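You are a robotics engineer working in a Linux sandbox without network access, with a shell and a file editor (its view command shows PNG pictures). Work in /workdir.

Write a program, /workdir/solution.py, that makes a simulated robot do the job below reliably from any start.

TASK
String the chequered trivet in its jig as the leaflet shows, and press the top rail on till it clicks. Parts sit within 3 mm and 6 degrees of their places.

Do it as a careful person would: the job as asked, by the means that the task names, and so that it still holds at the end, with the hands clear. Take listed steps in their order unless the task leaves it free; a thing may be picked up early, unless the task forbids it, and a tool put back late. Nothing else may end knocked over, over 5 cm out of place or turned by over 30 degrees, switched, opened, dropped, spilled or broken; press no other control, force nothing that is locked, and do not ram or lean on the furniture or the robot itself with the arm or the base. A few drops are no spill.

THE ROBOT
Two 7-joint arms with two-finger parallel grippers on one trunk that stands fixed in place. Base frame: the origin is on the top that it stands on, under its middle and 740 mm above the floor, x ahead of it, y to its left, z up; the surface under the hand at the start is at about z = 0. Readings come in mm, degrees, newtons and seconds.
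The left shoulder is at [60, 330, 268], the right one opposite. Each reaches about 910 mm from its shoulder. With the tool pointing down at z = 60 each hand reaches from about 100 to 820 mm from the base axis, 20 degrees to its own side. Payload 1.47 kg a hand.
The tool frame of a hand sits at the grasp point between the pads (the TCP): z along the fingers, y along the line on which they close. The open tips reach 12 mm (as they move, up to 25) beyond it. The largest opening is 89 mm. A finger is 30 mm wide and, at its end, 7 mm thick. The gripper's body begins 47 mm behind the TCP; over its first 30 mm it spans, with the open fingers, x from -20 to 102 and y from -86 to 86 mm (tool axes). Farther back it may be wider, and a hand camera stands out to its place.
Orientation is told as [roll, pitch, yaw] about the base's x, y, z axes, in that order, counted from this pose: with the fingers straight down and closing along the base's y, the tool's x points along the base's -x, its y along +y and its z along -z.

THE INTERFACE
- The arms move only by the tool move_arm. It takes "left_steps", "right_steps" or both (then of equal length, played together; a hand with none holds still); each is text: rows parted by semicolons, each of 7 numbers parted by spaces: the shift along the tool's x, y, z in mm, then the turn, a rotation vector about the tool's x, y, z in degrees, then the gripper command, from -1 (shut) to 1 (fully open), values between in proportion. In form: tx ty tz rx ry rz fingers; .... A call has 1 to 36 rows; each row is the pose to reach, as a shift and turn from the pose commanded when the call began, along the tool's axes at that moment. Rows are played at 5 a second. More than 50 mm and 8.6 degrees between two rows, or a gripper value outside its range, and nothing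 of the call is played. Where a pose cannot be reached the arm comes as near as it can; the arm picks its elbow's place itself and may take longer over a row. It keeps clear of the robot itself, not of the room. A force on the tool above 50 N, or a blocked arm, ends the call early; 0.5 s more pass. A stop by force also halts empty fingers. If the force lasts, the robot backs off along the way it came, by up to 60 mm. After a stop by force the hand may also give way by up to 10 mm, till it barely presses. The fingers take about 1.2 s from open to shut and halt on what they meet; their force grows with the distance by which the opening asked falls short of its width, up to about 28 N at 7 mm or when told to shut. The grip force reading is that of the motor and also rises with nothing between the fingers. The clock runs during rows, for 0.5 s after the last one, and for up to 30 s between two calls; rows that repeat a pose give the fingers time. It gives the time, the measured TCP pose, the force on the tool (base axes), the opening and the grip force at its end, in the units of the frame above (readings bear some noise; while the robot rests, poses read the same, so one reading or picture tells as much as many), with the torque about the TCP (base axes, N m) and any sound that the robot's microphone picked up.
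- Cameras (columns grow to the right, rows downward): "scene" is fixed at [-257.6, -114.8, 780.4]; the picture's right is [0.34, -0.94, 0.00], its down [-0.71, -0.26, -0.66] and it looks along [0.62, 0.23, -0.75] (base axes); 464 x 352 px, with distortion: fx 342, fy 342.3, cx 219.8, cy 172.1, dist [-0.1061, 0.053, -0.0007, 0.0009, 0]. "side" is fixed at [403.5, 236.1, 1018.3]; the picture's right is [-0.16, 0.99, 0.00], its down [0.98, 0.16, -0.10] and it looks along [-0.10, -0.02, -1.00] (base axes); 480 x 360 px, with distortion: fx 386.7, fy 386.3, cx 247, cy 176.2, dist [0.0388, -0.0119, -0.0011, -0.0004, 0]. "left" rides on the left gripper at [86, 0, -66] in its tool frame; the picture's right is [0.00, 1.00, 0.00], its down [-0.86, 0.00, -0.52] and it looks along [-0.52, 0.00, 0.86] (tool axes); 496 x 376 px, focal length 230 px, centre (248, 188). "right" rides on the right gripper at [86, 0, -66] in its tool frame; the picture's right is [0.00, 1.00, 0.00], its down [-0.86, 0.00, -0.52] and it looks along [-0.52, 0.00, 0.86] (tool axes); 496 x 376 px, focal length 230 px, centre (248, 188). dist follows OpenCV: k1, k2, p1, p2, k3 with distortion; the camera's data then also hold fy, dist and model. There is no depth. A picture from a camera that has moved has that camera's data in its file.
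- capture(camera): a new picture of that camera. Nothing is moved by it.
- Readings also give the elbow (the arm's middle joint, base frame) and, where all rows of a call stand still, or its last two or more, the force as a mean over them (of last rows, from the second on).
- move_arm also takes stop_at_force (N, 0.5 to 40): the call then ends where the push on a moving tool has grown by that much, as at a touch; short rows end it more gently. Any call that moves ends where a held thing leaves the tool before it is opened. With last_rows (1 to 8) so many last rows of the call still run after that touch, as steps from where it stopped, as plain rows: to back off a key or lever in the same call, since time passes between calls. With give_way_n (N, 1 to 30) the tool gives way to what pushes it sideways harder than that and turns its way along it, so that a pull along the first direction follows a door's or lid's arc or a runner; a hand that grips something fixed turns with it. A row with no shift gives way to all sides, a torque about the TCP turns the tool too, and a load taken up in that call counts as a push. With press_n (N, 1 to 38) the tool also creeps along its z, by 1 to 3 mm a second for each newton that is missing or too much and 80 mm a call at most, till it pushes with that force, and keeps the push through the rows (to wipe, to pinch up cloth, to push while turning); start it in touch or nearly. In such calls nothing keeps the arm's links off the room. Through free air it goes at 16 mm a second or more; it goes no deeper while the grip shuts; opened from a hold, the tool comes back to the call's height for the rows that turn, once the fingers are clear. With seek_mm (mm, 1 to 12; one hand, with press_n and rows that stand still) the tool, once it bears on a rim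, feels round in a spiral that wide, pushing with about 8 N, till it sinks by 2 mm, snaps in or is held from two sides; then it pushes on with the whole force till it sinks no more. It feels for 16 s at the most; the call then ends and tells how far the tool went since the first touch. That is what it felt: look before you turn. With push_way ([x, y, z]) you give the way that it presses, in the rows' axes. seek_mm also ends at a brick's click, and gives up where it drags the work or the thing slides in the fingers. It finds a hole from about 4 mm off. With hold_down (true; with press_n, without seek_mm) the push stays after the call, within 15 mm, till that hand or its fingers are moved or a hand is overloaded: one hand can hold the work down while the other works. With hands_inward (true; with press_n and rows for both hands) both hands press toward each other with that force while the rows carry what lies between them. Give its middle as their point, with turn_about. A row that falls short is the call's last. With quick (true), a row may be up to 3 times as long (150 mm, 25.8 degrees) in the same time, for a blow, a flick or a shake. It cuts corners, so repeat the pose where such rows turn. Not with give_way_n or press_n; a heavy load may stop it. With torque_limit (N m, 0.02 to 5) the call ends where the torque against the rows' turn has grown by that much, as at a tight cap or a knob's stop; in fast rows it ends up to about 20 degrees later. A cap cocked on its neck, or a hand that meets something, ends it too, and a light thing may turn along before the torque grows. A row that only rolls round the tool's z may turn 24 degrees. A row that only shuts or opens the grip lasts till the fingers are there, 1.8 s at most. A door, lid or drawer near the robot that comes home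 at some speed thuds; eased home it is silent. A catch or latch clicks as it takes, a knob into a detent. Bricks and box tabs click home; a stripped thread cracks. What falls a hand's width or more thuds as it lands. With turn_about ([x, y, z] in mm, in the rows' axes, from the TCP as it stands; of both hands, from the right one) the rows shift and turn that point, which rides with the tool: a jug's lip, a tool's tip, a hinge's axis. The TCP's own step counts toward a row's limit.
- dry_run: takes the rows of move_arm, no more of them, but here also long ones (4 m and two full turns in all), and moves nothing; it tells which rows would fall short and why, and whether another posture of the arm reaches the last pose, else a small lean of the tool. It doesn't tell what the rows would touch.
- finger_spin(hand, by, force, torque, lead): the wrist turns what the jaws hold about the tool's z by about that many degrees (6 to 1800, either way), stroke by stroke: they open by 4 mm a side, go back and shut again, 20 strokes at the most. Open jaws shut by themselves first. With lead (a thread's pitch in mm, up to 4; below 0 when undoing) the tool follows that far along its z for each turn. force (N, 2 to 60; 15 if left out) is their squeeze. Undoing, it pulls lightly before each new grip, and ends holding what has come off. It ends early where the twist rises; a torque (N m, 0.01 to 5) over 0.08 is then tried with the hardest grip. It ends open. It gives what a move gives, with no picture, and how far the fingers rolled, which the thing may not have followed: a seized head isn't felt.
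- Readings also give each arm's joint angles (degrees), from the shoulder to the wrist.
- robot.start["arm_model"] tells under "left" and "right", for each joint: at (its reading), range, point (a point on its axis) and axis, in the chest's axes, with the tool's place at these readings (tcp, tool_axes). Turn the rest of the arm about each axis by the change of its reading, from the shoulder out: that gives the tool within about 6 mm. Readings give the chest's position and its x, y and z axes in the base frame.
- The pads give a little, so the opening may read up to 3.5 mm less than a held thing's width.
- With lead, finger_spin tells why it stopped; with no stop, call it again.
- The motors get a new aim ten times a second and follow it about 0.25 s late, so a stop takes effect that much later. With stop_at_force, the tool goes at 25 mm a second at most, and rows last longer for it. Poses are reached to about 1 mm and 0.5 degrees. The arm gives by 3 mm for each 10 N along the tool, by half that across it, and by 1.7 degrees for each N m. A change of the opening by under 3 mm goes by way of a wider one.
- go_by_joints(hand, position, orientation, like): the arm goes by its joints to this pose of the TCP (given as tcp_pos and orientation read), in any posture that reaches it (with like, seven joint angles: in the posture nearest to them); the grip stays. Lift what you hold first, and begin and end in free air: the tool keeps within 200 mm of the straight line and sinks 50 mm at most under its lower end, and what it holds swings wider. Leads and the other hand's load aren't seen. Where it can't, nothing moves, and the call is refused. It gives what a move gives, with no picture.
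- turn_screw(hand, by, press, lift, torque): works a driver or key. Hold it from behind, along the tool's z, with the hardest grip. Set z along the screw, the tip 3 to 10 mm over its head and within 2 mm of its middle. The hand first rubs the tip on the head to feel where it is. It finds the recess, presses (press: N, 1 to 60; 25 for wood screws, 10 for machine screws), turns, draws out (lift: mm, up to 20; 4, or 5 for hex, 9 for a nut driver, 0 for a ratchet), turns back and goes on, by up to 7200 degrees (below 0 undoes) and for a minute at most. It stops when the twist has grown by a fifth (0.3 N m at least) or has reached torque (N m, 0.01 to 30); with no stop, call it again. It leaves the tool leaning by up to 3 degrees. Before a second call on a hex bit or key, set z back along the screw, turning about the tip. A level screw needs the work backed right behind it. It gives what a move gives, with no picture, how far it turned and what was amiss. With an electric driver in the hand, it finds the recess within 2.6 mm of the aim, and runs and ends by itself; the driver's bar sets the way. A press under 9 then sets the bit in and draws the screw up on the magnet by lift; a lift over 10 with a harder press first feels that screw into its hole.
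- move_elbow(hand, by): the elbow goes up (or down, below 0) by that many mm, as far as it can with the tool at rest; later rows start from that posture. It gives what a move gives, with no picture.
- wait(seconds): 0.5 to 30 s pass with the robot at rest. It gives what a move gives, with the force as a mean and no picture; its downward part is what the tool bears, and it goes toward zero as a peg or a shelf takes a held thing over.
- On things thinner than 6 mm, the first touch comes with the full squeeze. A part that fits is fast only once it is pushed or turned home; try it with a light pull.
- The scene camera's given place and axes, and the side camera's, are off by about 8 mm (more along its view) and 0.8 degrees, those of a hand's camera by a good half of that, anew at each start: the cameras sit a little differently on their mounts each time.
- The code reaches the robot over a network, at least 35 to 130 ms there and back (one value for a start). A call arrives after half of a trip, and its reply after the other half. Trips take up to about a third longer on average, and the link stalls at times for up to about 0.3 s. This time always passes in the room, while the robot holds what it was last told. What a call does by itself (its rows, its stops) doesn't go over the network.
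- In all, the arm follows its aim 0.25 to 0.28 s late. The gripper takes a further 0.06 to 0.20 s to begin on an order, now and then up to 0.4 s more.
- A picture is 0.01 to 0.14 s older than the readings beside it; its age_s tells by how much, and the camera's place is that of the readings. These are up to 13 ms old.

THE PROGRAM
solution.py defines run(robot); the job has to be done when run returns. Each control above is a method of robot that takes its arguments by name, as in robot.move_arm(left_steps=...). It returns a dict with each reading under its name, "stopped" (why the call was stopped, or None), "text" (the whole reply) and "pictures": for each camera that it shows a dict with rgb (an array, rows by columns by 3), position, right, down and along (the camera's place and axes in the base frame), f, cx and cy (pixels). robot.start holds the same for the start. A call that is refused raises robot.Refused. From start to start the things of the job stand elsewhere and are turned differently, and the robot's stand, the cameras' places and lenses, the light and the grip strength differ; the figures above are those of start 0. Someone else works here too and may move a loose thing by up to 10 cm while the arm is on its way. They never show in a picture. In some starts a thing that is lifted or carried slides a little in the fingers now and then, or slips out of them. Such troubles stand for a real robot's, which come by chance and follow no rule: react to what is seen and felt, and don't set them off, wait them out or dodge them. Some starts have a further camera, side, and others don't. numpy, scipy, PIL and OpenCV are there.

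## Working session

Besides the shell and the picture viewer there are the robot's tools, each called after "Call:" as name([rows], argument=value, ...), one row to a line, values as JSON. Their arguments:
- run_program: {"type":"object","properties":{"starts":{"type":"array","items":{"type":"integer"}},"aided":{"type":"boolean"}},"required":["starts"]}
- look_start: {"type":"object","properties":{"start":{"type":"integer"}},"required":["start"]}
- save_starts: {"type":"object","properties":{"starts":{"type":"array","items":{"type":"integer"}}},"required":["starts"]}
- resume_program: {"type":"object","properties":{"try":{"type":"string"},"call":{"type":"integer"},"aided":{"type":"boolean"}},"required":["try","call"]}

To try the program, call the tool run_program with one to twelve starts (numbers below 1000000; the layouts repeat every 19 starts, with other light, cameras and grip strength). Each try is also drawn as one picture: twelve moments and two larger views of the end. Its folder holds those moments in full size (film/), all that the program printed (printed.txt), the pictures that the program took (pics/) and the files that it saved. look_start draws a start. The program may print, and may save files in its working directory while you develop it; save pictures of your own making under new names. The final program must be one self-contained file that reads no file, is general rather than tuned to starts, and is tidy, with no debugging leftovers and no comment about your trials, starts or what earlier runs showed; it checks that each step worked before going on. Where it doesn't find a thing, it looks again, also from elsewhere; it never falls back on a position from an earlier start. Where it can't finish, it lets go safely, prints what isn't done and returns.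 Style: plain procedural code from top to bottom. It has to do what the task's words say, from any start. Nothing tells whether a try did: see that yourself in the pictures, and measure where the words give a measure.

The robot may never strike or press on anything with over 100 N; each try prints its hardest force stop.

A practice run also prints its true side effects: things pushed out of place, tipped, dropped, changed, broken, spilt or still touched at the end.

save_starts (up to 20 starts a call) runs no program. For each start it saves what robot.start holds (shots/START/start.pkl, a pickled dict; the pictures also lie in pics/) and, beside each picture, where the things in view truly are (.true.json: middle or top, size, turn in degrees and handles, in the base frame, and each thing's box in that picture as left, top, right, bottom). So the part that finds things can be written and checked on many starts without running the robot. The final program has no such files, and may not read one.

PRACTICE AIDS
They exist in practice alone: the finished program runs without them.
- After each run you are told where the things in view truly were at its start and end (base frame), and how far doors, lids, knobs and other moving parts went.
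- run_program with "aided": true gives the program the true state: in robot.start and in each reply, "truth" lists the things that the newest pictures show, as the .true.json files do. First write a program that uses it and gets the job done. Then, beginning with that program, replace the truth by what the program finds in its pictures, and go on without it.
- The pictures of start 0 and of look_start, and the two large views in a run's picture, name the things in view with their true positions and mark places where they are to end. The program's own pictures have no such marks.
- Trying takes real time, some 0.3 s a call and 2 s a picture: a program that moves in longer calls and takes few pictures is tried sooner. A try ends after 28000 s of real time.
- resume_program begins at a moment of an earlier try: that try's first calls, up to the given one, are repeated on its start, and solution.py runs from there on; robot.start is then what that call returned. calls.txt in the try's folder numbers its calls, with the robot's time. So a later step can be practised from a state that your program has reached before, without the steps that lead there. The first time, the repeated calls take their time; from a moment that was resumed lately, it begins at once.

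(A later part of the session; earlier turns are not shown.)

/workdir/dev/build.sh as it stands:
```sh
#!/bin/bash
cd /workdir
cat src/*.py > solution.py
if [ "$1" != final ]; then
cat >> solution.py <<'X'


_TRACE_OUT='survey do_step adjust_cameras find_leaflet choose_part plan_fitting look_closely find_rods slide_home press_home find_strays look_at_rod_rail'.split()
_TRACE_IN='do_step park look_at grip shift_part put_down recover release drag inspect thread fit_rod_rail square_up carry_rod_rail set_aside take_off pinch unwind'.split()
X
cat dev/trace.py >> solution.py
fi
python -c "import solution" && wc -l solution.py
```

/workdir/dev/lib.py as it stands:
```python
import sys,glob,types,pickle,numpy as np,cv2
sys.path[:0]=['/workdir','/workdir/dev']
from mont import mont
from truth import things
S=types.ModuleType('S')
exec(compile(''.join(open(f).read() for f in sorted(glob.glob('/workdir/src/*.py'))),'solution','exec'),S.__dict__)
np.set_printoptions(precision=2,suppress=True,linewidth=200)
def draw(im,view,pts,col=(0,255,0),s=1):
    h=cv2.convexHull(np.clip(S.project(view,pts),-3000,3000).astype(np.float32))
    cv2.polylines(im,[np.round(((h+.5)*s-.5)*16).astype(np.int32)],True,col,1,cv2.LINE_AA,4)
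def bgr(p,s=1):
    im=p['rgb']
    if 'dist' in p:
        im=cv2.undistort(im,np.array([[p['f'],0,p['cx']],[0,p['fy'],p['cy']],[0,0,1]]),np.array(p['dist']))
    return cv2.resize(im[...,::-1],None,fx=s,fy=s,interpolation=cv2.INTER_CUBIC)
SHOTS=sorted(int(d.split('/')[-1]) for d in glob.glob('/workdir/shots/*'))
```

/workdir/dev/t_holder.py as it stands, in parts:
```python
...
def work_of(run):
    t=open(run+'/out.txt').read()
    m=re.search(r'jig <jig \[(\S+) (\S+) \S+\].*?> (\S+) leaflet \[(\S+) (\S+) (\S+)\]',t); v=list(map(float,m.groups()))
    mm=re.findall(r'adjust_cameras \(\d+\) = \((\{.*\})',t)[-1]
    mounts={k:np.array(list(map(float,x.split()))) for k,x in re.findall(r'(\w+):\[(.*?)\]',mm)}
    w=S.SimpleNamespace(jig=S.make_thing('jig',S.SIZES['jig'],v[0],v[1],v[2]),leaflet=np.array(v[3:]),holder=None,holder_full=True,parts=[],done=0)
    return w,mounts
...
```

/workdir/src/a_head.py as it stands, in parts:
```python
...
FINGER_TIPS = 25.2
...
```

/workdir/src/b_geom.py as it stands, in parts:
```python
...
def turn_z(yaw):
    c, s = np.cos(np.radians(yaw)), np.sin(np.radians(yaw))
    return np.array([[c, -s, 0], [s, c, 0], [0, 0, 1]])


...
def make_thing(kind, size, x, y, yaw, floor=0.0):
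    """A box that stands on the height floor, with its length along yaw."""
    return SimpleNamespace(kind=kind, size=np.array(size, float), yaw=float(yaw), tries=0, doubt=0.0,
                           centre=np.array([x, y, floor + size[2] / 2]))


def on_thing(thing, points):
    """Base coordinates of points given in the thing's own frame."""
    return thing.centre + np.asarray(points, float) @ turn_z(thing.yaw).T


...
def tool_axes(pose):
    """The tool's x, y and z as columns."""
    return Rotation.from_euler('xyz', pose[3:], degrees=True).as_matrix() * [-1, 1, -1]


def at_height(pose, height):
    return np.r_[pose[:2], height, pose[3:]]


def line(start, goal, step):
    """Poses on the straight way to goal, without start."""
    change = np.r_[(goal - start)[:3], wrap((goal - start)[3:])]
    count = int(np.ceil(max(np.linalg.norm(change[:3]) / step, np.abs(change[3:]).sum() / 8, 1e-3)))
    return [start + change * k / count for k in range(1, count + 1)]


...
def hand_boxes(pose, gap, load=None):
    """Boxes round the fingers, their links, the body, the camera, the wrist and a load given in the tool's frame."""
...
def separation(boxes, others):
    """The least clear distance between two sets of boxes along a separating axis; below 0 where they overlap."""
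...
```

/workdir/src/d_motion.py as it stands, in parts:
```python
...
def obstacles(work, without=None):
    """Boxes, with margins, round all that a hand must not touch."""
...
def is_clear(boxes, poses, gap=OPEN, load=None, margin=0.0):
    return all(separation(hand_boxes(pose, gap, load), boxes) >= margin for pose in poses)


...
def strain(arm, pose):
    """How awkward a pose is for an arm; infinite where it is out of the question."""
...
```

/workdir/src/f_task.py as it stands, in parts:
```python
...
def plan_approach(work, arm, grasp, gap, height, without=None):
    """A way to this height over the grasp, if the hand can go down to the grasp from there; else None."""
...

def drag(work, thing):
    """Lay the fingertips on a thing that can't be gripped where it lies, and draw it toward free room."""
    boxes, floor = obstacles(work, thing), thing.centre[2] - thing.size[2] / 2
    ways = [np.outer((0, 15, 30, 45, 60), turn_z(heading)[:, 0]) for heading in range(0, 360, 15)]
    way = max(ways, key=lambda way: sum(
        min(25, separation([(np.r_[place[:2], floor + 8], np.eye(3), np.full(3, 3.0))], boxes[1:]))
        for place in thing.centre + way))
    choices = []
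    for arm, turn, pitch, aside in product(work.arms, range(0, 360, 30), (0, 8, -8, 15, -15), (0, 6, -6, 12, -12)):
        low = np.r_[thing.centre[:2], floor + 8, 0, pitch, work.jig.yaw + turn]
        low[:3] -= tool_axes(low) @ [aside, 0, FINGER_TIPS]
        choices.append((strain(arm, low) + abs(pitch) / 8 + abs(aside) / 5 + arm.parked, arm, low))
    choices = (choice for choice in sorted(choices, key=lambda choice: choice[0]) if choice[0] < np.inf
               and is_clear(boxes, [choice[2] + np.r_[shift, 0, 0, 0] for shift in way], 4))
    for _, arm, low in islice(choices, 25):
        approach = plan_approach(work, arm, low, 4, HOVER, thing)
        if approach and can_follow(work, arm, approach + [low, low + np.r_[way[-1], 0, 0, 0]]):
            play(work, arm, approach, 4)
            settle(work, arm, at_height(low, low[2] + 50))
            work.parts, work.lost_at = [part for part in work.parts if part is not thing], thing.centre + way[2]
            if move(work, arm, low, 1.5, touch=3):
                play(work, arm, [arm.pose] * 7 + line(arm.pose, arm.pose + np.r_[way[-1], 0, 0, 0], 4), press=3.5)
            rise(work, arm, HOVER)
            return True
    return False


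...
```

Call:
run_program(starts=[42,44,48,49,50,51,52,54], aided=true)

```text
start 42: the program ran to its end; ended at 685 s after 483 calls; force stops 0; side effects: none; picture: runs/034_start42/film.png
truly, at the start (base frame, mm): rod rail middle [329.0, 171.0, 72.0], turned -112.0 degrees; large pale block middle [119.0, -76.0, 19.0], turned -114.0 degrees; large dark block middle [379.0, -259.0, 10.0], turned -65.0 degrees; large pale block middle [394.0, -74.0, 19.0], turned -38.0 degrees; large dark block middle [215.0, -97.0, 10.0], turned -153.0 degrees; large pale block middle [215.0, 75.0, 19.0], turned -162.0 degrees; large dark block middle [318.0, -244.0, 10.0], turned -175.0 degrees; large pale block middle [242.0, 150.0, 19.0], turned -103.0 degrees; large dark block middle [486.0, -323.0, 10.0], turned -42.0 degrees; large pale block middle [355.0, -71.0, 19.0], turned -164.0 degrees; large dark block middle [362.0, -342.0, 10.0], turned -84.0 degrees; large pale block middle [276.0, 313.0, 19.0], turned 67.0 degrees; large dark block middle [405.0, 9.0, 10.0], turned -17.0 degrees; top rail middle [328.0, -443.0, 10.0], turned -79.0 degrees; trivet leaflet middle [572.0, -22.0, 133.0], turned -91.0 degrees; rail holder middle [329.0, 171.0, 13.0], turned -112.0 degrees
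truly, at the end (base frame, mm): rod rail middle [280.0, -60.0, 68.0], turned -90.0 degrees; large pale block middle [280.0, -11.0, 52.0], turned -90.0 degrees; large dark block middle [281.0, -99.0, 100.0], turned -90.0 degrees; large pale block middle [281.0, -89.0, 52.0], turned 90.0 degrees; large dark block middle [281.0, -59.0, 43.0], turned -90.0 degrees; large pale block middle [281.0, -50.0, 91.0], turned 90.0 degrees; large dark block middle [281.0, -99.0, 81.0], turned -90.0 degrees; large pale block middle [280.0, -31.0, 52.0], turned -90.0 degrees; large dark block middle [280.0, -21.0, 100.0], turned 90.0 degrees; large pale block middle [281.0, -108.0, 52.0], turned -90.0 degrees; large dark block middle [280.0, -21.0, 81.0], turned -90.0 degrees; large pale block middle [280.0, -70.0, 91.0], turned 90.0 degrees; large dark block middle [281.0, -60.0, 62.0], turned -90.0 degrees; top rail middle [280.0, -60.0, 120.0], turned 90.0 degrees; axle middle [410.0, -835.0, 69.0], turned -90.0 degrees; axle middle [410.0, -880.0, 69.0], turned -90.0 degrees
Trying again, as the rod rail has slid in the fingers.
Trying again, as the rod rail has slid in the fingers.
Trying again, as the part slipped out of the fingers.
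Trying again, as the part slipped out of the fingers.
The trivet is strung and the top rail has clicked.

start 44: the program ran to its end; ended at 820 s after 556 calls; force stops 0; side effects: none; picture: runs/034_start44/film.png
truly, at the start (base frame, mm): rod rail middle [386.0, 269.0, 72.0], turned -108.0 degrees; large pale block middle [474.0, 395.0, 19.0], turned -38.0 degrees; large dark block middle [416.0, 71.0, 10.0], turned -39.0 degrees; large pale block middle [248.0, 278.0, 19.0], turned 101.0 degrees; large dark block middle [463.0, 13.0, 10.0], turned 8.0 degrees; large pale block middle [241.0, 172.0, 19.0], turned -145.0 degrees; large dark block middle [280.0, -256.0, 10.0], turned 103.0 degrees; large pale block middle [199.0, 20.0, 19.0], turned 12.0 degrees; large dark block middle [248.0, 67.0, 10.0], turned -131.0 degrees; large pale block middle [208.0, 339.0, 19.0], turned -37.0 degrees; large dark block middle [339.0, -169.0, 10.0], turned 97.0 degrees; large pale block middle [427.0, 395.0, 19.0], turned -138.0 degrees; large dark block middle [470.0, -62.0, 10.0], turned 144.0 degrees; top rail middle [146.0, -190.0, 10.0], turned 8.0 degrees; trivet leaflet middle [607.0, 49.0, 133.0], turned -89.0 degrees; rail holder middle [386.0, 269.0, 13.0], turned -108.0 degrees
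truly, at the end (base frame, mm): rod rail middle [330.0, 40.0, 68.0], turned 90.0 degrees; large pale block middle [330.0, 30.0, 91.0], turned -90.0 degrees; large dark block middle [330.0, 1.0, 81.0], turned -90.0 degrees; large pale block middle [330.0, 89.0, 52.0], turned 90.0 degrees; large dark block middle [330.0, 41.0, 62.0], turned 90.0 degrees; large pale block middle [330.0, 11.0, 52.0], turned -90.0 degrees; large dark block middle [330.0, 79.0, 81.0], turned 91.0 degrees; large pale block middle [330.0, -8.0, 52.0], turned 90.0 degrees; large dark block middle [330.0, 41.0, 43.0], turned -90.0 degrees; large pale block middle [331.0, 70.0, 52.0], turned -90.0 degrees; large dark block middle [330.0, 40.0, 119.0], turned 91.0 degrees; large pale block middle [329.0, 49.0, 91.0], turned 91.0 degrees; large dark block middle [330.0, 1.0, 100.0], turned 90.0 degrees; top rail middle [146.0, -190.0, 10.0], turned 8.0 degrees; axle middle [460.0, -735.0, 69.0], turned -90.0 degrees; ribbed roller middle [350.0, -745.0, 25.0], turned -90.0 degrees
Trying again, as the part slipped out of the fingers.
Trying again, as the part slipped out of the fingers.
Not done: no dark part that can be picked up was found. 12 of 14 parts are fitted.

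start 48: the program ran to its end; ended at 1003 s after 756 calls; force stops 0; side effects: none; picture: runs/034_start48/film.png
truly, at the start (base frame, mm): rod rail middle [435.0, 220.0, 72.0], turned -81.0 degrees; large pale block middle [433.0, 44.0, 19.0], turned -167.0 degrees; large dark block middle [478.0, -46.0, 10.0], turned 72.0 degrees; large pale block middle [257.0, 258.0, 19.0], turned -102.0 degrees; large dark block middle [159.0, -22.0, 10.0], turned 179.0 degrees; large pale block middle [434.0, 472.0, 19.0], turned 127.0 degrees; large dark block middle [170.0, -181.0, 10.0], turned 152.0 degrees; large pale block middle [411.0, 108.0, 19.0], turned -61.0 degrees; large dark block middle [197.0, 23.0, 10.0], turned 80.0 degrees; large pale block middle [192.0, 84.0, 19.0], turned -71.0 degrees; large dark block middle [259.0, -65.0, 10.0], turned -128.0 degrees; large pale block middle [236.0, 1.0, 19.0], turned -72.0 degrees; large dark block middle [337.0, -201.0, 10.0], turned -173.0 degrees; top rail middle [255.0, -318.0, 10.0], turned 144.0 degrees; rail holder middle [435.0, 220.0, 13.0], turned -81.0 degrees; trivet leaflet middle [606.0, 11.0, 133.0], turned -89.0 degrees
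truly, at the end (base frame, mm): rod rail middle [330.0, 40.0, 68.0], turned 90.0 degrees; large pale block middle [329.0, 11.0, 52.0], turned 90.0 degrees; large dark block middle [329.0, 80.0, 81.0], turned -89.0 degrees; large pale block middle [330.0, 31.0, 91.0], turned -89.0 degrees; large dark block middle [329.0, 80.0, 100.0], turned -89.0 degrees; large pale block middle [330.0, 51.0, 91.0], turned 90.0 degrees; large dark block middle [329.0, 2.0, 100.0], turned 90.0 degrees; large pale block middle [329.0, 89.0, 52.0], turned -89.0 degrees; large dark block middle [330.0, 40.0, 43.0], turned 90.0 degrees; large pale block middle [329.0, 69.0, 52.0], turned -89.0 degrees; large dark block middle [330.0, 41.0, 62.0], turned -90.0 degrees; large pale block middle [329.0, -8.0, 52.0], turned -90.0 degrees; large dark block middle [329.0, 2.0, 81.0], turned -90.0 degrees; top rail middle [330.0, 40.0, 120.0], turned -90.0 degrees; axle middle [460.0, -735.0, 69.0], turned -90.0 degrees; axle middle [460.0, -780.0, 69.0], turned -90.0 degrees
Trying again, as the part slipped out of the fingers.
Trying again, as the part slipped out of the fingers.
Trying again, as the part slipped out of the fingers.
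Trying again, as the part slipped out of the fingers.
Trying again, as the part slipped out of the fingers.
Trying again, as the right hand did not get there: .
Trying again, as the part slipped out of the fingers.
The trivet is strung and the top rail has clicked.

start 49: the program ran to its end; ended at 799 s after 562 calls; force stops 0; side effects: none; picture: runs/034_start49/film.png
truly, at the start (base frame, mm): rod rail middle [434.0, 197.0, 72.0], turned -88.0 degrees; large pale block middle [316.0, 248.0, 19.0], turned 136.0 degrees; large dark block middle [338.0, -382.0, 10.0], turned -36.0 degrees; large pale block middle [221.0, 63.0, 19.0], turned 87.0 degrees; large dark block middle [223.0, -243.0, 10.0], turned -46.0 degrees; large pale block middle [170.0, 220.0, 19.0], turned 15.0 degrees; large dark block middle [265.0, -139.0, 10.0], turned -167.0 degrees; large pale block middle [210.0, -24.0, 19.0], turned -61.0 degrees; large dark block middle [373.0, -197.0, 10.0], turned -71.0 degrees; large pale block middle [371.0, 199.0, 19.0], turned 21.0 degrees; large dark block middle [476.0, -104.0, 10.0], turned 111.0 degrees; large pale block middle [268.0, 146.0, 19.0], turned -120.0 degrees; large dark block middle [315.0, -313.0, 10.0], turned 175.0 degrees; top rail middle [439.0, 47.0, 10.0], turned 57.0 degrees; rail holder middle [434.0, 197.0, 13.0], turned -88.0 degrees; trivet leaflet middle [619.0, -10.0, 133.0], turned -90.0 degrees
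truly, at the end (base frame, mm): rod rail middle [330.0, -10.0, 68.0], turned 90.0 degrees; large pale block middle [329.0, -1.0, 91.0], turned 91.0 degrees; large dark block middle [330.0, 28.0, 81.0], turned 91.0 degrees; large pale block middle [329.0, -39.0, 52.0], turned 91.0 degrees; large dark block middle [330.0, 29.0, 100.0], turned -89.0 degrees; large pale block middle [330.0, -20.0, 91.0], turned 91.0 degrees; large dark block middle [330.0, -10.0, 43.0], turned -90.0 degrees; large pale block middle [330.0, -58.0, 52.0], turned -89.0 degrees; large dark block middle [330.0, -49.0, 81.0], turned -89.0 degrees; large pale block middle [330.0, 19.0, 52.0], turned -89.0 degrees; large dark block middle [330.0, -10.0, 62.0], turned 90.0 degrees; large pale block middle [329.0, 38.0, 52.0], turned -90.0 degrees; large dark block middle [330.0, -50.0, 100.0], turned -89.0 degrees; top rail middle [330.0, -10.0, 120.0], turned 90.0 degrees; axle middle [460.0, -785.0, 69.0], turned -90.0 degrees; axle middle [460.0, -830.0, 69.0], turned -90.0 degrees
Trying again, as the part slipped out of the fingers.
Trying again, as the part slipped out of the fingers.
Trying again, as the part slipped out of the fingers.
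Trying again, as the part slipped out of the fingers.
Trying again, as the part slipped out of the fingers.
The trivet is strung and the top rail has clicked.

start 50: the program ran to its end; ended at 683 s after 465 calls; force stops 0; side effects: none; picture: runs/034_start50/film.png
truly, at the start (base frame, mm): rod rail middle [324.0, 574.0, 72.0], turned -105.0 degrees; large pale block middle [234.0, 457.0, 19.0], turned -87.0 degrees; large dark block middle [396.0, 155.0, 10.0], turned -51.0 degrees; large pale block middle [209.0, 326.0, 19.0], turned -9.0 degrees; large dark block middle [174.0, 282.0, 10.0], turned 126.0 degrees; large pale block middle [407.0, 341.0, 19.0], turned -93.0 degrees; large dark block middle [86.0, 146.0, 10.0], turned 14.0 degrees; large pale block middle [405.0, 468.0, 19.0], turned -169.0 degrees; large dark block middle [477.0, 160.0, 10.0], turned 159.0 degrees; large pale block middle [137.0, 616.0, 19.0], turned -74.0 degrees; large dark block middle [475.0, 389.0, 10.0], turned -150.0 degrees; large pale block middle [417.0, 632.0, 19.0], turned 10.0 degrees; large dark block middle [429.0, 233.0, 10.0], turned 120.0 degrees; top rail middle [276.0, 177.0, 10.0], turned -77.0 degrees; rail holder middle [324.0, 574.0, 13.0], turned -105.0 degrees; trivet leaflet middle [619.0, 340.0, 133.0], turned -90.0 degrees
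truly, at the end (base frame, mm): rod rail middle [330.0, 340.0, 68.0], turned -90.0 degrees; large pale block middle [330.0, 370.0, 52.0], turned 90.0 degrees; large dark block middle [330.0, 379.0, 81.0], turned -90.0 degrees; large dark block middle [329.0, 301.0, 81.0], turned 90.0 degrees; large pale block middle [329.0, 291.0, 52.0], turned -90.0 degrees; large dark block middle [330.0, 379.0, 100.0], turned 90.0 degrees; large pale block middle [330.0, 389.0, 52.0], turned -90.0 degrees; large dark block middle [329.0, 301.0, 100.0], turned 90.0 degrees; large pale block middle [331.0, 350.0, 91.0], turned -90.0 degrees; large dark block middle [330.0, 341.0, 43.0], turned -90.0 degrees; large pale block middle [330.0, 331.0, 91.0], turned -91.0 degrees; large dark block middle [330.0, 340.0, 62.0], turned 92.0 degrees; top rail middle [330.0, 340.0, 120.0], turned -90.0 degrees; axle middle [460.0, -435.0, 69.0], turned -90.0 degrees; axle middle [460.0, -480.0, 69.0], turned -90.0 degrees; axle middle [460.0, -525.0, 69.0], turned -90.0 degrees
Trying again, as the part slipped out of the fingers.
Trying again, as the part slipped out of the fingers.
Trying again, as the part slipped out of the fingers.
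Trying again, as the part slipped out of the fingers.
The trivet is strung and the top rail has clicked.

start 51: the program ran to its end; ended at 625 s after 416 calls; force stops 0; side effects: none; picture: runs/034_start51/film.png
truly, at the start (base frame, mm): rod rail middle [419.0, 248.0, 72.0], turned -97.0 degrees; large pale block middle [417.0, 45.0, 19.0], turned -121.0 degrees; large dark block middle [291.0, -280.0, 10.0], turned 31.0 degrees; large pale block middle [268.0, 141.0, 19.0], turned 20.0 degrees; large dark block middle [432.0, -111.0, 10.0], turned 56.0 degrees; large pale block middle [432.0, 394.0, 19.0], turned -78.0 degrees; large dark block middle [340.0, -76.0, 10.0], turned -24.0 degrees; large pale block middle [222.0, 240.0, 19.0], turned -45.0 degrees; large dark block middle [376.0, -18.0, 10.0], turned -118.0 degrees; large pale block middle [199.0, 292.0, 19.0], turned -140.0 degrees; large dark block middle [331.0, -186.0, 10.0], turned 94.0 degrees; large pale block middle [162.0, 52.0, 19.0], turned -84.0 degrees; large dark block middle [507.0, -276.0, 10.0], turned 6.0 degrees; top rail middle [168.0, -221.0, 10.0], turned 44.0 degrees; trivet leaflet middle [569.0, -10.0, 133.0], turned -90.0 degrees; rail holder middle [419.0, 248.0, 13.0], turned -97.0 degrees
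truly, at the end (base frame, mm): rod rail middle [280.0, -10.0, 68.0], turned 90.0 degrees; large pale block middle [280.0, -40.0, 52.0], turned -90.0 degrees; large dark block middle [291.0, -280.0, 10.0], turned 31.0 degrees; large pale block middle [281.0, -59.0, 52.0], turned -90.0 degrees; large dark block middle [279.0, -11.0, 62.0], turned 90.0 degrees; large pale block middle [279.0, -20.0, 91.0], turned -90.0 degrees; large dark block middle [340.0, -76.0, 10.0], turned -24.0 degrees; large pale block middle [280.0, 38.0, 52.0], turned 90.0 degrees; large dark block middle [281.0, -10.0, 43.0], turned -90.0 degrees; large pale block middle [280.0, 19.0, 52.0], turned -90.0 degrees; large dark block middle [331.0, -186.0, 10.0], turned 94.0 degrees; large pale block middle [256.0, -2.0, 20.0], turned -149.0 degrees; large dark block middle [507.0, -276.0, 10.0], turned 6.0 degrees; top rail middle [168.0, -221.0, 10.0], turned 44.0 degrees; axle middle [410.0, -785.0, 69.0], turned -90.0 degrees; axle middle [410.0, -830.0, 69.0], turned -90.0 degrees
Trying again, as the part slipped out of the fingers.
Trying again, as the part slipped out of the fingers.
Not done: no pale part that can be picked up was found. 8 of 14 parts are fitted.

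start 52: the program ran to its end; ended at 663 s after 457 calls; force stops 0; side effects: none; picture: runs/034_start52/film.png
truly, at the start (base frame, mm): rod rail middle [357.0, 151.0, 72.0], turned -72.0 degrees; large pale block middle [180.0, -35.0, 19.0], turned -11.0 degrees; large dark block middle [127.0, 19.0, 10.0], turned 39.0 degrees; large pale block middle [244.0, -186.0, 19.0], turned -136.0 degrees; large dark block middle [344.0, -261.0, 10.0], turned -119.0 degrees; large pale block middle [248.0, 106.0, 19.0], turned 93.0 degrees; large dark block middle [425.0, -161.0, 10.0], turned -177.0 degrees; large pale block middle [488.0, 18.0, 19.0], turned 168.0 degrees; large dark block middle [494.0, -374.0, 10.0], turned 53.0 degrees; large pale block middle [134.0, 201.0, 19.0], turned -97.0 degrees; large dark block middle [486.0, -127.0, 10.0], turned -127.0 degrees; large pale block middle [459.0, 307.0, 19.0], turned 26.0 degrees; large dark block middle [410.0, -30.0, 10.0], turned 174.0 degrees; top rail middle [234.0, -371.0, 10.0], turned -155.0 degrees; rail holder middle [357.0, 151.0, 13.0], turned -72.0 degrees; trivet leaflet middle [619.0, -60.0, 133.0], turned -90.0 degrees
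truly, at the end (base frame, mm): rod rail middle [330.0, -60.0, 68.0], turned -90.0 degrees; large pale block middle [331.0, -108.0, 52.0], turned 90.0 degrees; large dark block middle [330.0, -21.0, 100.0], turned 90.0 degrees; large pale block middle [331.0, -89.0, 52.0], turned -90.0 degrees; large dark block middle [331.0, -98.0, 100.0], turned -90.0 degrees; large pale block middle [330.0, -10.0, 52.0], turned 90.0 degrees; large dark block middle [331.0, -60.0, 62.0], turned -90.0 degrees; large pale block middle [331.0, -69.0, 91.0], turned 90.0 degrees; large dark block middle [330.0, -21.0, 81.0], turned 90.0 degrees; large pale block middle [330.0, -30.0, 52.0], turned -90.0 degrees; large dark block middle [331.0, -98.0, 81.0], turned -90.0 degrees; large pale block middle [331.0, -50.0, 91.0], turned -90.0 degrees; large dark block middle [331.0, -60.0, 43.0], turned -90.0 degrees; top rail middle [330.0, -60.0, 120.0], turned -90.0 degrees; axle middle [460.0, -835.0, 69.0], turned -90.0 degrees; ribbed roller middle [350.0, -845.0, 25.0], turned -90.0 degrees
Trying again, as the left hand did not get there: .
Trying again, as the part slipped out of the fingers.
Trying again, as the part slipped out of the fingers.
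Trying again, as the part slipped out of the fingers.
Trying again, as the part slipped out of the fingers.
The trivet is strung and the top rail has clicked.

start 54: the program ran to its end; ended at 1079 s after 775 calls; force stops 0; side effects: none; picture: runs/034_start54/film.png
truly, at the start (base frame, mm): rod rail middle [470.0, 97.0, 72.0], turned -74.0 degrees; large pale block middle [202.0, -21.0, 19.0], turned -20.0 degrees; large dark block middle [287.0, -384.0, 10.0], turned 100.0 degrees; large pale block middle [152.0, 169.0, 19.0], turned 69.0 degrees; large dark block middle [362.0, -354.0, 10.0], turned -107.0 degrees; large pale block middle [235.0, 44.0, 19.0], turned -162.0 degrees; large dark block middle [214.0, -293.0, 10.0], turned -33.0 degrees; large pale block middle [162.0, 89.0, 19.0], turned 98.0 degrees; large dark block middle [342.0, -410.0, 10.0], turned -59.0 degrees; large pale block middle [300.0, 227.0, 19.0], turned 6.0 degrees; large dark block middle [258.0, -201.0, 10.0], turned -114.0 degrees; large pale block middle [418.0, -157.0, 19.0], turned 94.0 degrees; large dark block middle [263.0, -585.0, 10.0], turned -41.0 degrees; top rail middle [202.0, -367.0, 10.0], turned 32.0 degrees; rail holder middle [470.0, 97.0, 13.0], turned -74.0 degrees; trivet leaflet middle [538.0, -242.0, 133.0], turned -90.0 degrees
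truly, at the end (base frame, mm): rod rail middle [330.0, -160.0, 68.0], turned -90.0 degrees; large pale block middle [331.0, -190.0, 52.0], turned -90.0 degrees; large dark block middle [330.0, -122.0, 81.0], turned -90.0 degrees; large pale block middle [331.0, -171.0, 91.0], turned 91.0 degrees; large pale block middle [330.0, -112.0, 52.0], turned -91.0 degrees; large pale block middle [330.0, -132.0, 52.0], turned 90.0 degrees; large dark block middle [331.0, -200.0, 81.0], turned -91.0 degrees; large pale block middle [330.0, -151.0, 91.0], turned -90.0 degrees; large pale block middle [330.0, -209.0, 52.0], turned 89.0 degrees; large dark block middle [330.0, -200.0, 100.0], turned 89.0 degrees; top rail middle [330.0, -160.0, 120.0], turned 90.0 degrees
Trying again, as the part is no longer where it was seen.
Trying again, as the part slipped out of the fingers.
Trying again, as the part slipped out of the fingers.
Trying again, as the part slipped out of the fingers.
The trivet is strung and the top rail has clicked.
```

```bash
cd /workdir && grep -n -E "DROP|landed|find_strays|capture|>> drag|>> inspect" runs/034_start51/out.txt | awk -F: '{print $2":"$3}' | cut -c1-130 | awk '/DROP/{n++} n>=1' | grep -v "= ()" | head -40; ls runs/034_start51/pics | tail -42 | tr '\n' ' '; tail -n 30 runs/034_start54/out.txt | grep -c . ; grep "truth" runs/034_start54/out.txt | tail -1
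```

```text
137 DROP pale 5 6:
140   #82 capture {'camera': 'scene'}
140 landed pale[256, -2, 20]y-149t90:
143 >> inspect [252.2 -31.2 183.7] 300 (<jig [279.8 -10.0 7.0] y90 h14 m0.00 d0 t0>):
144   #88 capture {'camera': 'left'}
144 << find_strays . <jig [279.8 -10.0 7.0] y90 h14 m0.00 d0 t0> = (<stray [256.0 -2.1 20.0] y0 h12 m0.00 d0 t0>):
144 >> drag <stray [256.0 -2.1 20.0] y0 h12 m0.00 d0 t0>:
151   #93 capture {'camera': 'left'}
154   #96 capture {'camera': 'left'}
176   #110 capture {'camera': 'left'}
180   #114 capture {'camera': 'left'}
209   #132 capture {'camera': 'right'}
212   #136 capture {'camera': 'right'}
236   #150 capture {'camera': 'right'}
241   #157 capture {'camera': 'right'}
255 >> inspect [279.8 210.0 19.5] 300 (<jig [279.8 -10.0 7.0] y90 h14 m0.00 d0 t0>):
256   #168 capture {'camera': 'right'}
260   #172 capture {'camera': 'right'}
263   #175 capture {'camera': 'right'}
271 DROP pale 12 12:
273   #182 capture {'camera': 'scene'}
273 landed pale[256, -2, 20]y-149t90:
302   #202 capture {'camera': 'right'}
306   #206 capture {'camera': 'right'}
369   #243 capture {'camera': 'right'}
372   #246 capture {'camera': 'right'}
391 >> inspect [279.8 -10.0 0.0] 400 (<jig [279.8 -10.0 7.0] y90 h14 m0.00 d0 t0>) None:
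392   #259 capture {'camera': 'right'}
392 << find_strays . <jig [279.8 -10.0 7.0] y90 h14 m0.00 d0 t0> = (<stray [255.2 -2.9 20.0] y0 h12 m0.00 d0 t0>):
392 >> drag <stray [255.2 -2.9 20.0] y0 h12 m0.00 d0 t0>:
392 >> inspect [279.8 -310.0 0.0] 400 (<jig [279.8 -10.0 7.0] y90 h14 m0.00 d0 t0>) None:
397   #263 capture {'camera': 'right'}
397 >> inspect [279.8 290.0 0.0] 400 (<jig [279.8 -10.0 7.0] y90 h14 m0.00 d0 t0>) None:
402   #267 capture {'camera': 'right'}
412   #274 capture {'camera': 'left'}
415   #278 capture {'camera': 'left'}
434 >> inspect [279.8 -10.0 0.0] 400 (<jig [279.8 -10.0 7.0] y90 h14 m0.00 d0 t0>) None:
436   #291 capture {'camera': 'left'}
436 << find_strays . <jig [279.8 -10.0 7.0] y90 h14 m0.00 d0 t0> = (<stray [256.1 -2.4 20.0] y0 h12 m0.00 d0 t0>):
436 >> drag <stray [256.1 -2.4 20.0] y0 h12 m0.00 d0 t0>:
343_left.json 343_left.png 346_left.json 346_left.png 354_left.json 354_left.png 359_left.json 359_left.png 365_right.json 365_right.png 369_right.json 369_right.png 377_left.json 377_left.png 388_right.json 388_right.png 396_left.json 396_left.png 399_left.json 399_left.png 402_left.json 402_left.png 407_left.json 407_left.png 413_right.json 413_right.png 421_right.json 421_right.png 424_right.json 424_right.png 427_right.json 427_right.png 433_left.json 433_left.png 441_right.json 441_right.png 444_right.json 444_right.png 447_right.json 447_right.png 455_left.json 455_left.png 30
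1050 truth rod [330, -160, 68]y-90t0 pale[331, -190, 52]y-90t0 dark[331, -122, 81]y-90t0 pale[331, -171, 91]y91t0 pale[330, -112, 52]y-90t0 dark[331, -121, 100]y90t0 pale[330, -132, 52]y90t0 dark[330, -200, 81]y-90t0 pale[330, -151, 91]y-90t0 pale[330, -209, 52]y90t0 dark[331, -200, 100]y90t0 top [330, -160, 120]y90t0
```

```bash
cd /workdir && cat dev/t_holder.py | head -40; grep -E "^[0-9]+ (jig|parts) " runs/034_start51/out.txt | cut -c1-900; awk '$1>=140 && $1<=146' runs/034_start51/out.txt | cut -c1-160
```

```text
from lib import *
import json,re,os
def load(png):
    j=json.load(open(png[:-4]+'.json')); j['rgb']=cv2.imread(png)[...,::-1].copy(); return j
def work_of(run):
    t=open(run+'/out.txt').read()
    m=re.search(r'jig <jig \[(\S+) (\S+) \S+\].*?> (\S+) leaflet \[(\S+) (\S+) (\S+)\]',t); v=list(map(float,m.groups()))
    mm=re.findall(r'adjust_cameras \(\d+\) = \((\{.*\})',t)[-1]
    mounts={k:np.array(list(map(float,x.split()))) for k,x in re.findall(r'(\w+):\[(.*?)\]',mm)}
    w=S.SimpleNamespace(jig=S.make_thing('jig',S.SIZES['jig'],v[0],v[1],v[2]),leaflet=np.array(v[3:]),holder=None,holder_full=True,parts=[],done=0)
    return w,mounts
if __name__=='__main__':
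  for run in sys.argv[1:]:
    w,mounts=work_of(run); out=[]
    for png in [p for p in sorted(glob.glob(run+'/pics/*.png')) if '/000_' not in p][:11]:
        name=png.split('_')[-1][:-4]
        if name not in mounts: continue
        view=S.make_view(load(png),mounts[name])
        sc,h=S.find_plate(view,'holder',view.wood&~S.known_pixels(w,view))
        if sc>0.7:
            S.fit_outline(view,h,(5,3,2)); out.append(f'{sc:.2f}/{h.match:.2f}@{h.centre[0]:.0f},{h.centre[1]:.0f}')
    print(run[5:],*out)
57 jig <jig [279.8 -10.0 7.0] y90 h14 m0.00 d0 t0> 90.00024889265117 leaflet [471.8 -10.0 270.0] holder <holder [419.5 246.5 9.0] y84 h18 m0.96 d0 t0>
57 parts <pale [197.5 291.5 19.5] y40 h39 m0.98 d648 t0> <pale [221.1 238.7 19.5] y136 h39 m0.94 d707 t0> <dark [510.8 -281.2 9.7] y6 h19 m0.84 d2636 t0> <top rail [167.4 -222.3 9.7] y44 h19 m0.90 d933 t0> <dark [290.7 -279.2 9.7] y31 h19 m0.79 d1706 t0> <dark [330.6 -186.1 9.7] y94 h19 m0.77 d1133 t0> <pale [267.2 142.5 19.5] y19 h39 m0.90 d609 t0> <dark [430.8 -111.1 9.7] y56 h19 m0.92 d652 t0> <pale [160.4 51.6 19.5] y97 h39 m0.97 d412 t0> <pale [418.6 45.2 19.5] y59 h39 m0.97 d494 t0> <dark [376.8 -18.8 9.7] y62 h19 m0.84 d564 t0> <dark [340.8 -77.2 9.7] y157 h19 m0.81 d1462 t0>
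140   #81 mv l 2 [252.2, -31.2, 183.7] [-0.1, 0.2, 92.4] F [1.0, 0.8, 0.4] gap 0.1 J [38, -9, 23, 134, 4, 54, -29]   
140   #82 capture {'camera': 'scene'}
140 landed pale[256, -2, 20]y-149t90
140 >> recover
142   #83 mv l 1 [252.2, -31.2, 183.6] [-0.1, 0.3, 92.4] F [0.9, -0.8, 0.4] gap 24.3 J [38, -9, 23, 134, 4, 54, -29]   
142   #84 dry every row is in reach
143   #85 mv l 1 [252.2, -31.2, 183.6] [-0.1, 0.3, 92.4] F [0.2, 0.3, 0.5] gap 24.3 J [38, -9, 23, 134, 4, 54, -29]   
143 >> inspect [252.2 -31.2 183.7] 300 (<jig [279.8 -10.0 7.0] y90 h14 m0.00 d0 t0>)
143 >> look_at [252.2 -31.2 0.0] 300
143   #86 dry every row is in reach
144   #87 mv l 3 [255.2, 32.3, 208.3] [-0.4, 20.3, 87.9] F [0.3, 0.0, -0.1] gap 24.3 J [43, -33, 7, 155, 25, 45, -58]   
144   #88 capture {'camera': 'left'}
144 << find_strays . <jig [279.8 -10.0 7.0] y90 h14 m0.00 d0 t0> = (<stray [256.0 -2.1 20.0] y0 h12 m0.00 d0 t0>)
144 >> drag <stray [256.0 -2.1 20.0] y0 h12 m0.00 d0 t0>
144 << choose_part pale = <pale [267.8 141.6 19.5] y20 h39 m0.95 d537 t0>
144   #89 dry every row is in reach
144   #90 dry every row is in reach
144 << plan_fitting <pale [267.8 141.6 19.5] y20 h39 m0.95 d537 t0> <pale -48.75 33.4> = <plan left yaw 200 gap 24.0>
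```

```bash
cd /workdir && dev/build.sh >/dev/null; cat > dev/t_drag.py <<'E'
from t_holder import *
from itertools import product
w,m=work_of('runs/034_start51'); w.done=8
w.arms=[S.SimpleNamespace(name=n,parked=False) for n in ('left','right')]
def options(w,thing):
    boxes, floor = S.obstacles(w, thing), thing.centre[2] - thing.size[2] / 2
    ways = [np.outer((0, 15, 30, 45, 60), S.turn_z(h)[:, 0]) for h in range(0, 360, 15)]
    way = max(ways, key=lambda way: sum(min(25, S.separation([(np.r_[p[:2], floor + 8], np.eye(3), np.full(3, 3.0))], boxes[1:])) for p in thing.centre + way))
    res=[];best=(-99,)
    for arm, turn, pitch, aside in product(w.arms, range(0, 360, 30), (0, 8, -8, 15, -15), (0, 6, -6, 12, -12)):
        low = np.r_[thing.centre[:2], floor + 8, 0, pitch, w.jig.yaw + turn]
        low[:3] -= S.tool_axes(low) @ [aside, 0, S.FINGER_TIPS]
        st=S.strain(arm,low)
        if st==np.inf: continue
        seps=[S.separation(S.hand_boxes(low+np.r_[s,0,0,0],4),boxes) for s in way]
        up=min(S.separation(S.hand_boxes(p,4),boxes) for p in S.line(low,S.at_height(low,175),15))
        best=max(best,(min(seps+[up]),arm.name,turn,pitch,aside,np.round(seps,1).tolist(),round(up,1)))
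        if min(seps+[up])>=0: res.append((round(st,1),arm.name,turn,pitch,aside))
    return way[-1],res,best
if __name__=='__main__':
    t=S.make_thing('stray',(16,16,12),256,-2.1,0,14)
    print(options(w,t))
E
cd dev && sed -i "s#work_of('runs#work_of('/workdir/runs#" t_drag.py && python t_drag.py
```

```text
(array([-60.,   0.,   0.]), [], (np.float64(-1.800000000000011), 'right', 270, 0, -12, [3.8, 6.2, 6.2, 12.0, -1.8], np.float64(3.8)))
```

```bash
cd /workdir && python - <<'E'
p='src/f_task.py'; s=open(p).read()
old=s[s.index("def drag("):s.index("        approach = plan_approach(work, arm, low, 4")]
new='''def drag_choices(work, thing):
    """Poses that lay the fingertips on a thing, each with a way toward free room, as (arm, pose, way), best first."""
    boxes, floor = obstacles(work, thing), thing.centre[2] - thing.size[2] / 2
    ways = [np.outer((0, 15, 30, 45, 60), turn_z(heading)[:, 0]) for heading in range(0, 360, 15)]
    ways.sort(key=lambda way: -sum(
        min(25, separation([(np.r_[place[:2], floor + 8], np.eye(3), np.full(3, 3.0))], boxes[1:]))
        for place in thing.centre + way))
    poses = []
    for arm, turn, pitch, aside in product(work.arms, range(0, 360, 30), (0, 8, -8, 15, -15), (0, 6, -6, 12, -12)):
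        low = np.r_[thing.centre[:2], floor + 8, 0, pitch, work.jig.yaw + turn]
        low[:3] -= tool_axes(low) @ [aside, 0, FINGER_TIPS]
        cost = strain(arm, low) + abs(pitch) / 8 + abs(aside) / 5 + arm.parked
        if cost < np.inf and is_clear(boxes, [low], 4):
            poses.append((cost, arm, low))
    poses.sort(key=lambda choice: choice[0])
    for length, way in product((5, 4), ways[:5]):
        clear = ((arm, low, way[:length]) for _, arm, low in poses
                 if is_clear(boxes, [low + np.r_[shift, 0, 0, 0] for shift in way[1:length]], 4))
        yield from islice(clear, 15)


def drag(work, thing):
    """Lay the fingertips on a thing that can't be gripped where it lies, and draw it toward free room."""
    for arm, low, way in islice(drag_choices(work, thing), 45):
'''
s=s.replace(old,new)
open(p,'w').write(s)
E
dev/build.sh; cat > dev/t_drag.py <<'E'
from t_holder import *
import time
for run in sys.argv[1:]:
    w,m=work_of('/workdir/runs/'+run); w.done=8
    w.arms=[S.SimpleNamespace(name=n,parked=False) for n in ('left','right')]
    print(run,w.jig.centre.round(),w.leaflet.round()); t0=time.time();n=0
    for v in (-32,-24,-18,-13,0,13,18,24,32):
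        row=''
        for u in range(-95,96,10):
            if (abs(v)<22 and 29<abs(u)<77) or (v==0 and abs(u)<77): row+='#'; continue
            t=S.make_thing('stray',(16,16,12),*S.on_thing(w.jig,(u,v,0))[:2],0,14); n+=1
            c=next(S.drag_choices(w,t),None)
            row+='.' if c is None else str(len(c[2]))
        print(f'{v:4d}',row)
    print((time.time()-t0)/n)
E
cd dev && python t_drag.py 034_start51 034_start54 031_start209
```

```text
1555 solution.py
034_start51 [280. -10.   7.] [472. -10. 270.]
 -32 55555555555555555555
 -24 55555555555555555555
 -18 55#####.5555.#####55
 -13 55#####.5555.#####55
   0 55################55
  13 55#####.5555.#####55
  18 55#####.5555.#####55
  24 55555555555545555555
  32 55555555555555555555
0.24706798215066234
034_start54 [ 330. -160.    7.] [ 443. -243.  270.]
 -32 55554..........55555
 -24 555..............555
 -18 55#####......#####55
 -13 55#####......#####55
   0 55################55
  13 55#####.5555.#####55
  18 55#####.5555.#####55
  24 55555555555555555555
  32 55555555555555555555
0.2502941373855837
031_start209 [333. 148.   7.] [527.  83. 227.]
 -32 55555555555555555555
 -24 55555555555555555555
 -18 55#####.5555.#####55
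 -13 55#####.5555.#####55
   0 55################55
  13 55#####.5555.#####55
  18 55#####.5555.#####55
  24 55555555555555555555
  32 55555555555555555555
0.2447844878319771
```

```bash
cd /workdir && sed -i 's/for arm, turn, pitch, aside in product(work.arms, range(0, 360, 30), (0, 8, -8, 15, -15), (0, 6, -6, 12, -12)):/for arm, turn, pitch, aside in product(work.arms, range(0, 360, 30), range(-32, 33, 8), (0, 6, -6, 12, -12)):/' src/f_task.py && dev/build.sh && cd dev && python t_drag.py 034_start54 && python - <<'E'
from t_holder import *
w,m=work_of('/workdir/runs/034_start54'); w.done=8
w.arms=[S.SimpleNamespace(name=n,parked=False) for n in ('left','right')]
for u,v in((0,-24),(40,-30),(-10,-14)):
    t=S.make_thing('stray',(16,16,12),*S.on_thing(w.jig,(u,v,0))[:2],0,14)
    for c in list(S.islice(S.drag_choices(w,t),2)): print(t.centre.round(),c[0].name,c[1].round(),c[2][-1].round())
E
```

```text
1555 solution.py
034_start54 [ 330. -160.    7.] [ 443. -243.  270.]
 -32 55554..........55555
 -24 555..............555
 -18 55#####......#####55
 -13 55#####......#####55
   0 55################55
  13 55#####.5555.#####55
  18 55#####.5555.#####55
  24 55555555555555555555
  32 55555555555555555555
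0.4360834763896081
```

```bash
cd /workdir/dev && python - <<'E'
from t_holder import *
from itertools import product
w,m=work_of('/workdir/runs/034_start54'); w.done=8
w.arms=[S.SimpleNamespace(name=n,parked=False) for n in ('left','right')]
t=S.make_thing('stray',(16,16,12),*S.on_thing(w.jig,(0,-24,0))[:2],0,14)
boxes=S.obstacles(w,t);R=[]
for arm, turn, pitch, roll, aside in product(w.arms, range(0, 360, 30), range(-40, 41, 8),(0,-15,15,-30,30), (0, 6, -6, 12, -12)):
    low = np.r_[t.centre[:2], 22, roll, pitch, w.jig.yaw + turn]
    low[:3] -= S.tool_axes(low) @ [aside, 0, S.FINGER_TIPS]
    st=S.strain(arm,low)
    if st<np.inf:
        hb=S.hand_boxes(low,4)
        R.append((round(S.separation(hb,boxes),1),round(st,1),arm.name,turn,pitch,roll,aside))
R.sort(reverse=True)
for r in R[:12]: print(r)
print([r for r in R if r[5]==0][:6])
E
```

```text
(np.float64(4.6), np.float64(0.1), 'left', 90, -8, 0, -6)
(np.float64(4.6), np.float64(0.0), 'right', 90, -8, 0, -6)
(np.float64(4.2), np.float64(0.1), 'left', 90, -8, 0, -12)
(np.float64(4.2), np.float64(0.0), 'right', 90, -8, 0, -12)
(np.float64(4.0), np.float64(0.0), 'right', 90, 0, 0, -12)
(np.float64(4.0), np.float64(0.0), 'left', 90, 0, 0, -12)
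(np.float64(0.5), np.float64(2.8), 'right', 270, 24, 0, 12)
(np.float64(0.5), np.float64(2.7), 'right', 270, 24, 0, 6)
(np.float64(0.5), np.float64(2.7), 'right', 270, 24, 0, 0)
(np.float64(0.5), np.float64(1.8), 'left', 270, 24, 0, 12)
(np.float64(0.5), np.float64(1.6), 'left', 270, 24, 0, 6)
(np.float64(0.5), np.float64(1.5), 'left', 270, 24, 0, 0)
[(np.float64(4.6), np.float64(0.1), 'left', 90, -8, 0, -6), (np.float64(4.6), np.float64(0.0), 'right', 90, -8, 0, -6), (np.float64(4.2), np.float64(0.1), 'left', 90, -8, 0, -12), (np.float64(4.2), np.float64(0.0), 'right', 90, -8, 0, -12), (np.float64(4.0), np.float64(0.0), 'right', 90, 0, 0, -12), (np.float64(4.0), np.float64(0.0), 'left', 90, 0, 0, -12)]
```

```bash
cd /workdir && sed -i 's/for length, way in product((5, 4), ways\[:5\]):/for length, way in product((5, 4, 3), ways[:9]):/' src/f_task.py && dev/build.sh && cd dev && python t_drag.py 034_start54 && python - <<'E'
from t_holder import *
w,m=work_of('/workdir/runs/034_start54'); w.done=8
w.arms=[S.SimpleNamespace(name=n,parked=False) for n in ('left','right')]
for u,v in((0,-24),(40,-30),(-10,-14)):
    t=S.make_thing('stray',(16,16,12),*S.on_thing(w.jig,(u,v,0))[:2],0,14)
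    for c in list(S.islice(S.drag_choices(w,t),2)): print(t.centre.round(),c[0].name,c[1].round(),c[2][-1].round())
E
```

```text
1555 solution.py
034_start54 [ 330. -160.    7.] [ 443. -243.  270.]
 -32 55555444444444555555
 -24 55553333444443335555
 -18 55#####.3333.#####55
 -13 55#####.5335.#####55
   0 55################55
  13 55#####.5555.#####55
  18 55#####.5555.#####55
  24 55555555555555555555
  32 55555555555555555555
0.4149451755708264
[ 354. -160.   20.] left [ 366. -160.   47.    0.    0.  180.] [ 23. -39.   0.]
[ 354. -160.   20.] right [ 366. -160.   47.    0.    0.  180.] [ 23. -39.   0.]
[ 360. -120.   20.] left [ 372. -120.   47.    0.    0.  180.] [ 21. -21.   0.]
[ 360. -120.   20.] right [ 372. -120.   47.    0.    0.  180.] [ 21. -21.   0.]
```

```bash
cd /workdir && awk 'length>120' src/*.py; sed -n '/^def drag_choices/,/^def inspect/p' src/f_task.py; for f in runs/023_*/out.txt runs/031_*/out.txt; do j=$(grep -m1 -o "jig <jig \[[^]]*\]" $f | cut -c10-); grep "left the tool" $f | sed 's/ F \[[^]]*\]//; s/ J \[[^]]*\]//' | cut -c1-125 | sed "s|^|${f:5:12} $j |"; done
```

```text
def drag_choices(work, thing):
    """Poses that lay the fingertips on a thing, each with a way toward free room, as (arm, pose, way), best first."""
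    boxes, floor = obstacles(work, thing), thing.centre[2] - thing.size[2] / 2
    ways = [np.outer((0, 15, 30, 45, 60), turn_z(heading)[:, 0]) for heading in range(0, 360, 15)]
    ways.sort(key=lambda way: -sum(
        min(25, separation([(np.r_[place[:2], floor + 8], np.eye(3), np.full(3, 3.0))], boxes[1:]))
        for place in thing.centre + way))
    poses = []
    for arm, turn, pitch, aside in product(work.arms, range(0, 360, 30), range(-32, 33, 8), (0, 6, -6, 12, -12)):
        low = np.r_[thing.centre[:2], floor + 8, 0, pitch, work.jig.yaw + turn]
        low[:3] -= tool_axes(low) @ [aside, 0, FINGER_TIPS]
        cost = strain(arm, low) + abs(pitch) / 8 + abs(aside) / 5 + arm.parked
        if cost < np.inf and is_clear(boxes, [low], 4):
            poses.append((cost, arm, low))
    poses.sort(key=lambda choice: choice[0])
    for length, way in product((5, 4, 3), ways[:9]):
        clear = ((arm, low, way[:length]) for _, arm, low in poses
                 if is_clear(boxes, [low + np.r_[shift, 0, 0, 0] for shift in way[1:length]], 4))
        yield from islice(clear, 15)


def drag(work, thing):
    """Lay the fingertips on a thing that can't be gripped where it lies, and draw it toward free room."""
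    for arm, low, way in islice(drag_choices(work, thing), 45):
        approach = plan_approach(work, arm, low, 4, HOVER, thing)
        if approach and can_follow(work, arm, approach + [low, low + np.r_[way[-1], 0, 0, 0]]):
            play(work, arm, approach, 4)
            settle(work, arm, at_height(low, low[2] + 50))
            work.parts, work.lost_at = [part for part in work.parts if part is not thing], thing.centre + way[2]
            if move(work, arm, low, 1.5, touch=3):
                play(work, arm, [arm.pose] * 7 + line(arm.pose, arm.pose + np.r_[way[-1], 0, 0, 0], 4), press=3.5)
            rise(work, arm, HOVER)
            return True
    return False


def inspect(work, place, distance, bases, twist=None):
023_start203 [280.2 -9.8 7.0] 94   #57 mv l 12 [293.6, 15.2, 129.5] [0.0, -0.2, 107.0] gap 0.0  STOP stopped in row 11 (left hand): the held thing left the
031_start206 [329.7 -160.1 7.0] 569   #389 mv r 9 [329.9, -199.2, 165.0] [0.0, -0.5, 89.8] gap 0.0  STOP stopped in row 9 (right hand): the held thing left t
031_start206 [329.7 -160.1 7.0] 1180   #813 mv r 11 [321.4, -436.3, 226.8] [-0.2, 59.9, -109.1] gap 0.1  STOP stopped in row 9 (right hand): the held thing l
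031_start207 [329.9 -9.6 7.0] 329   #209 mv l 10 [348.4, 115.0, 181.0] [0.0, -0.2, 93.2] gap 0.0  STOP stopped in row 9 (left hand): the held thing left th
```

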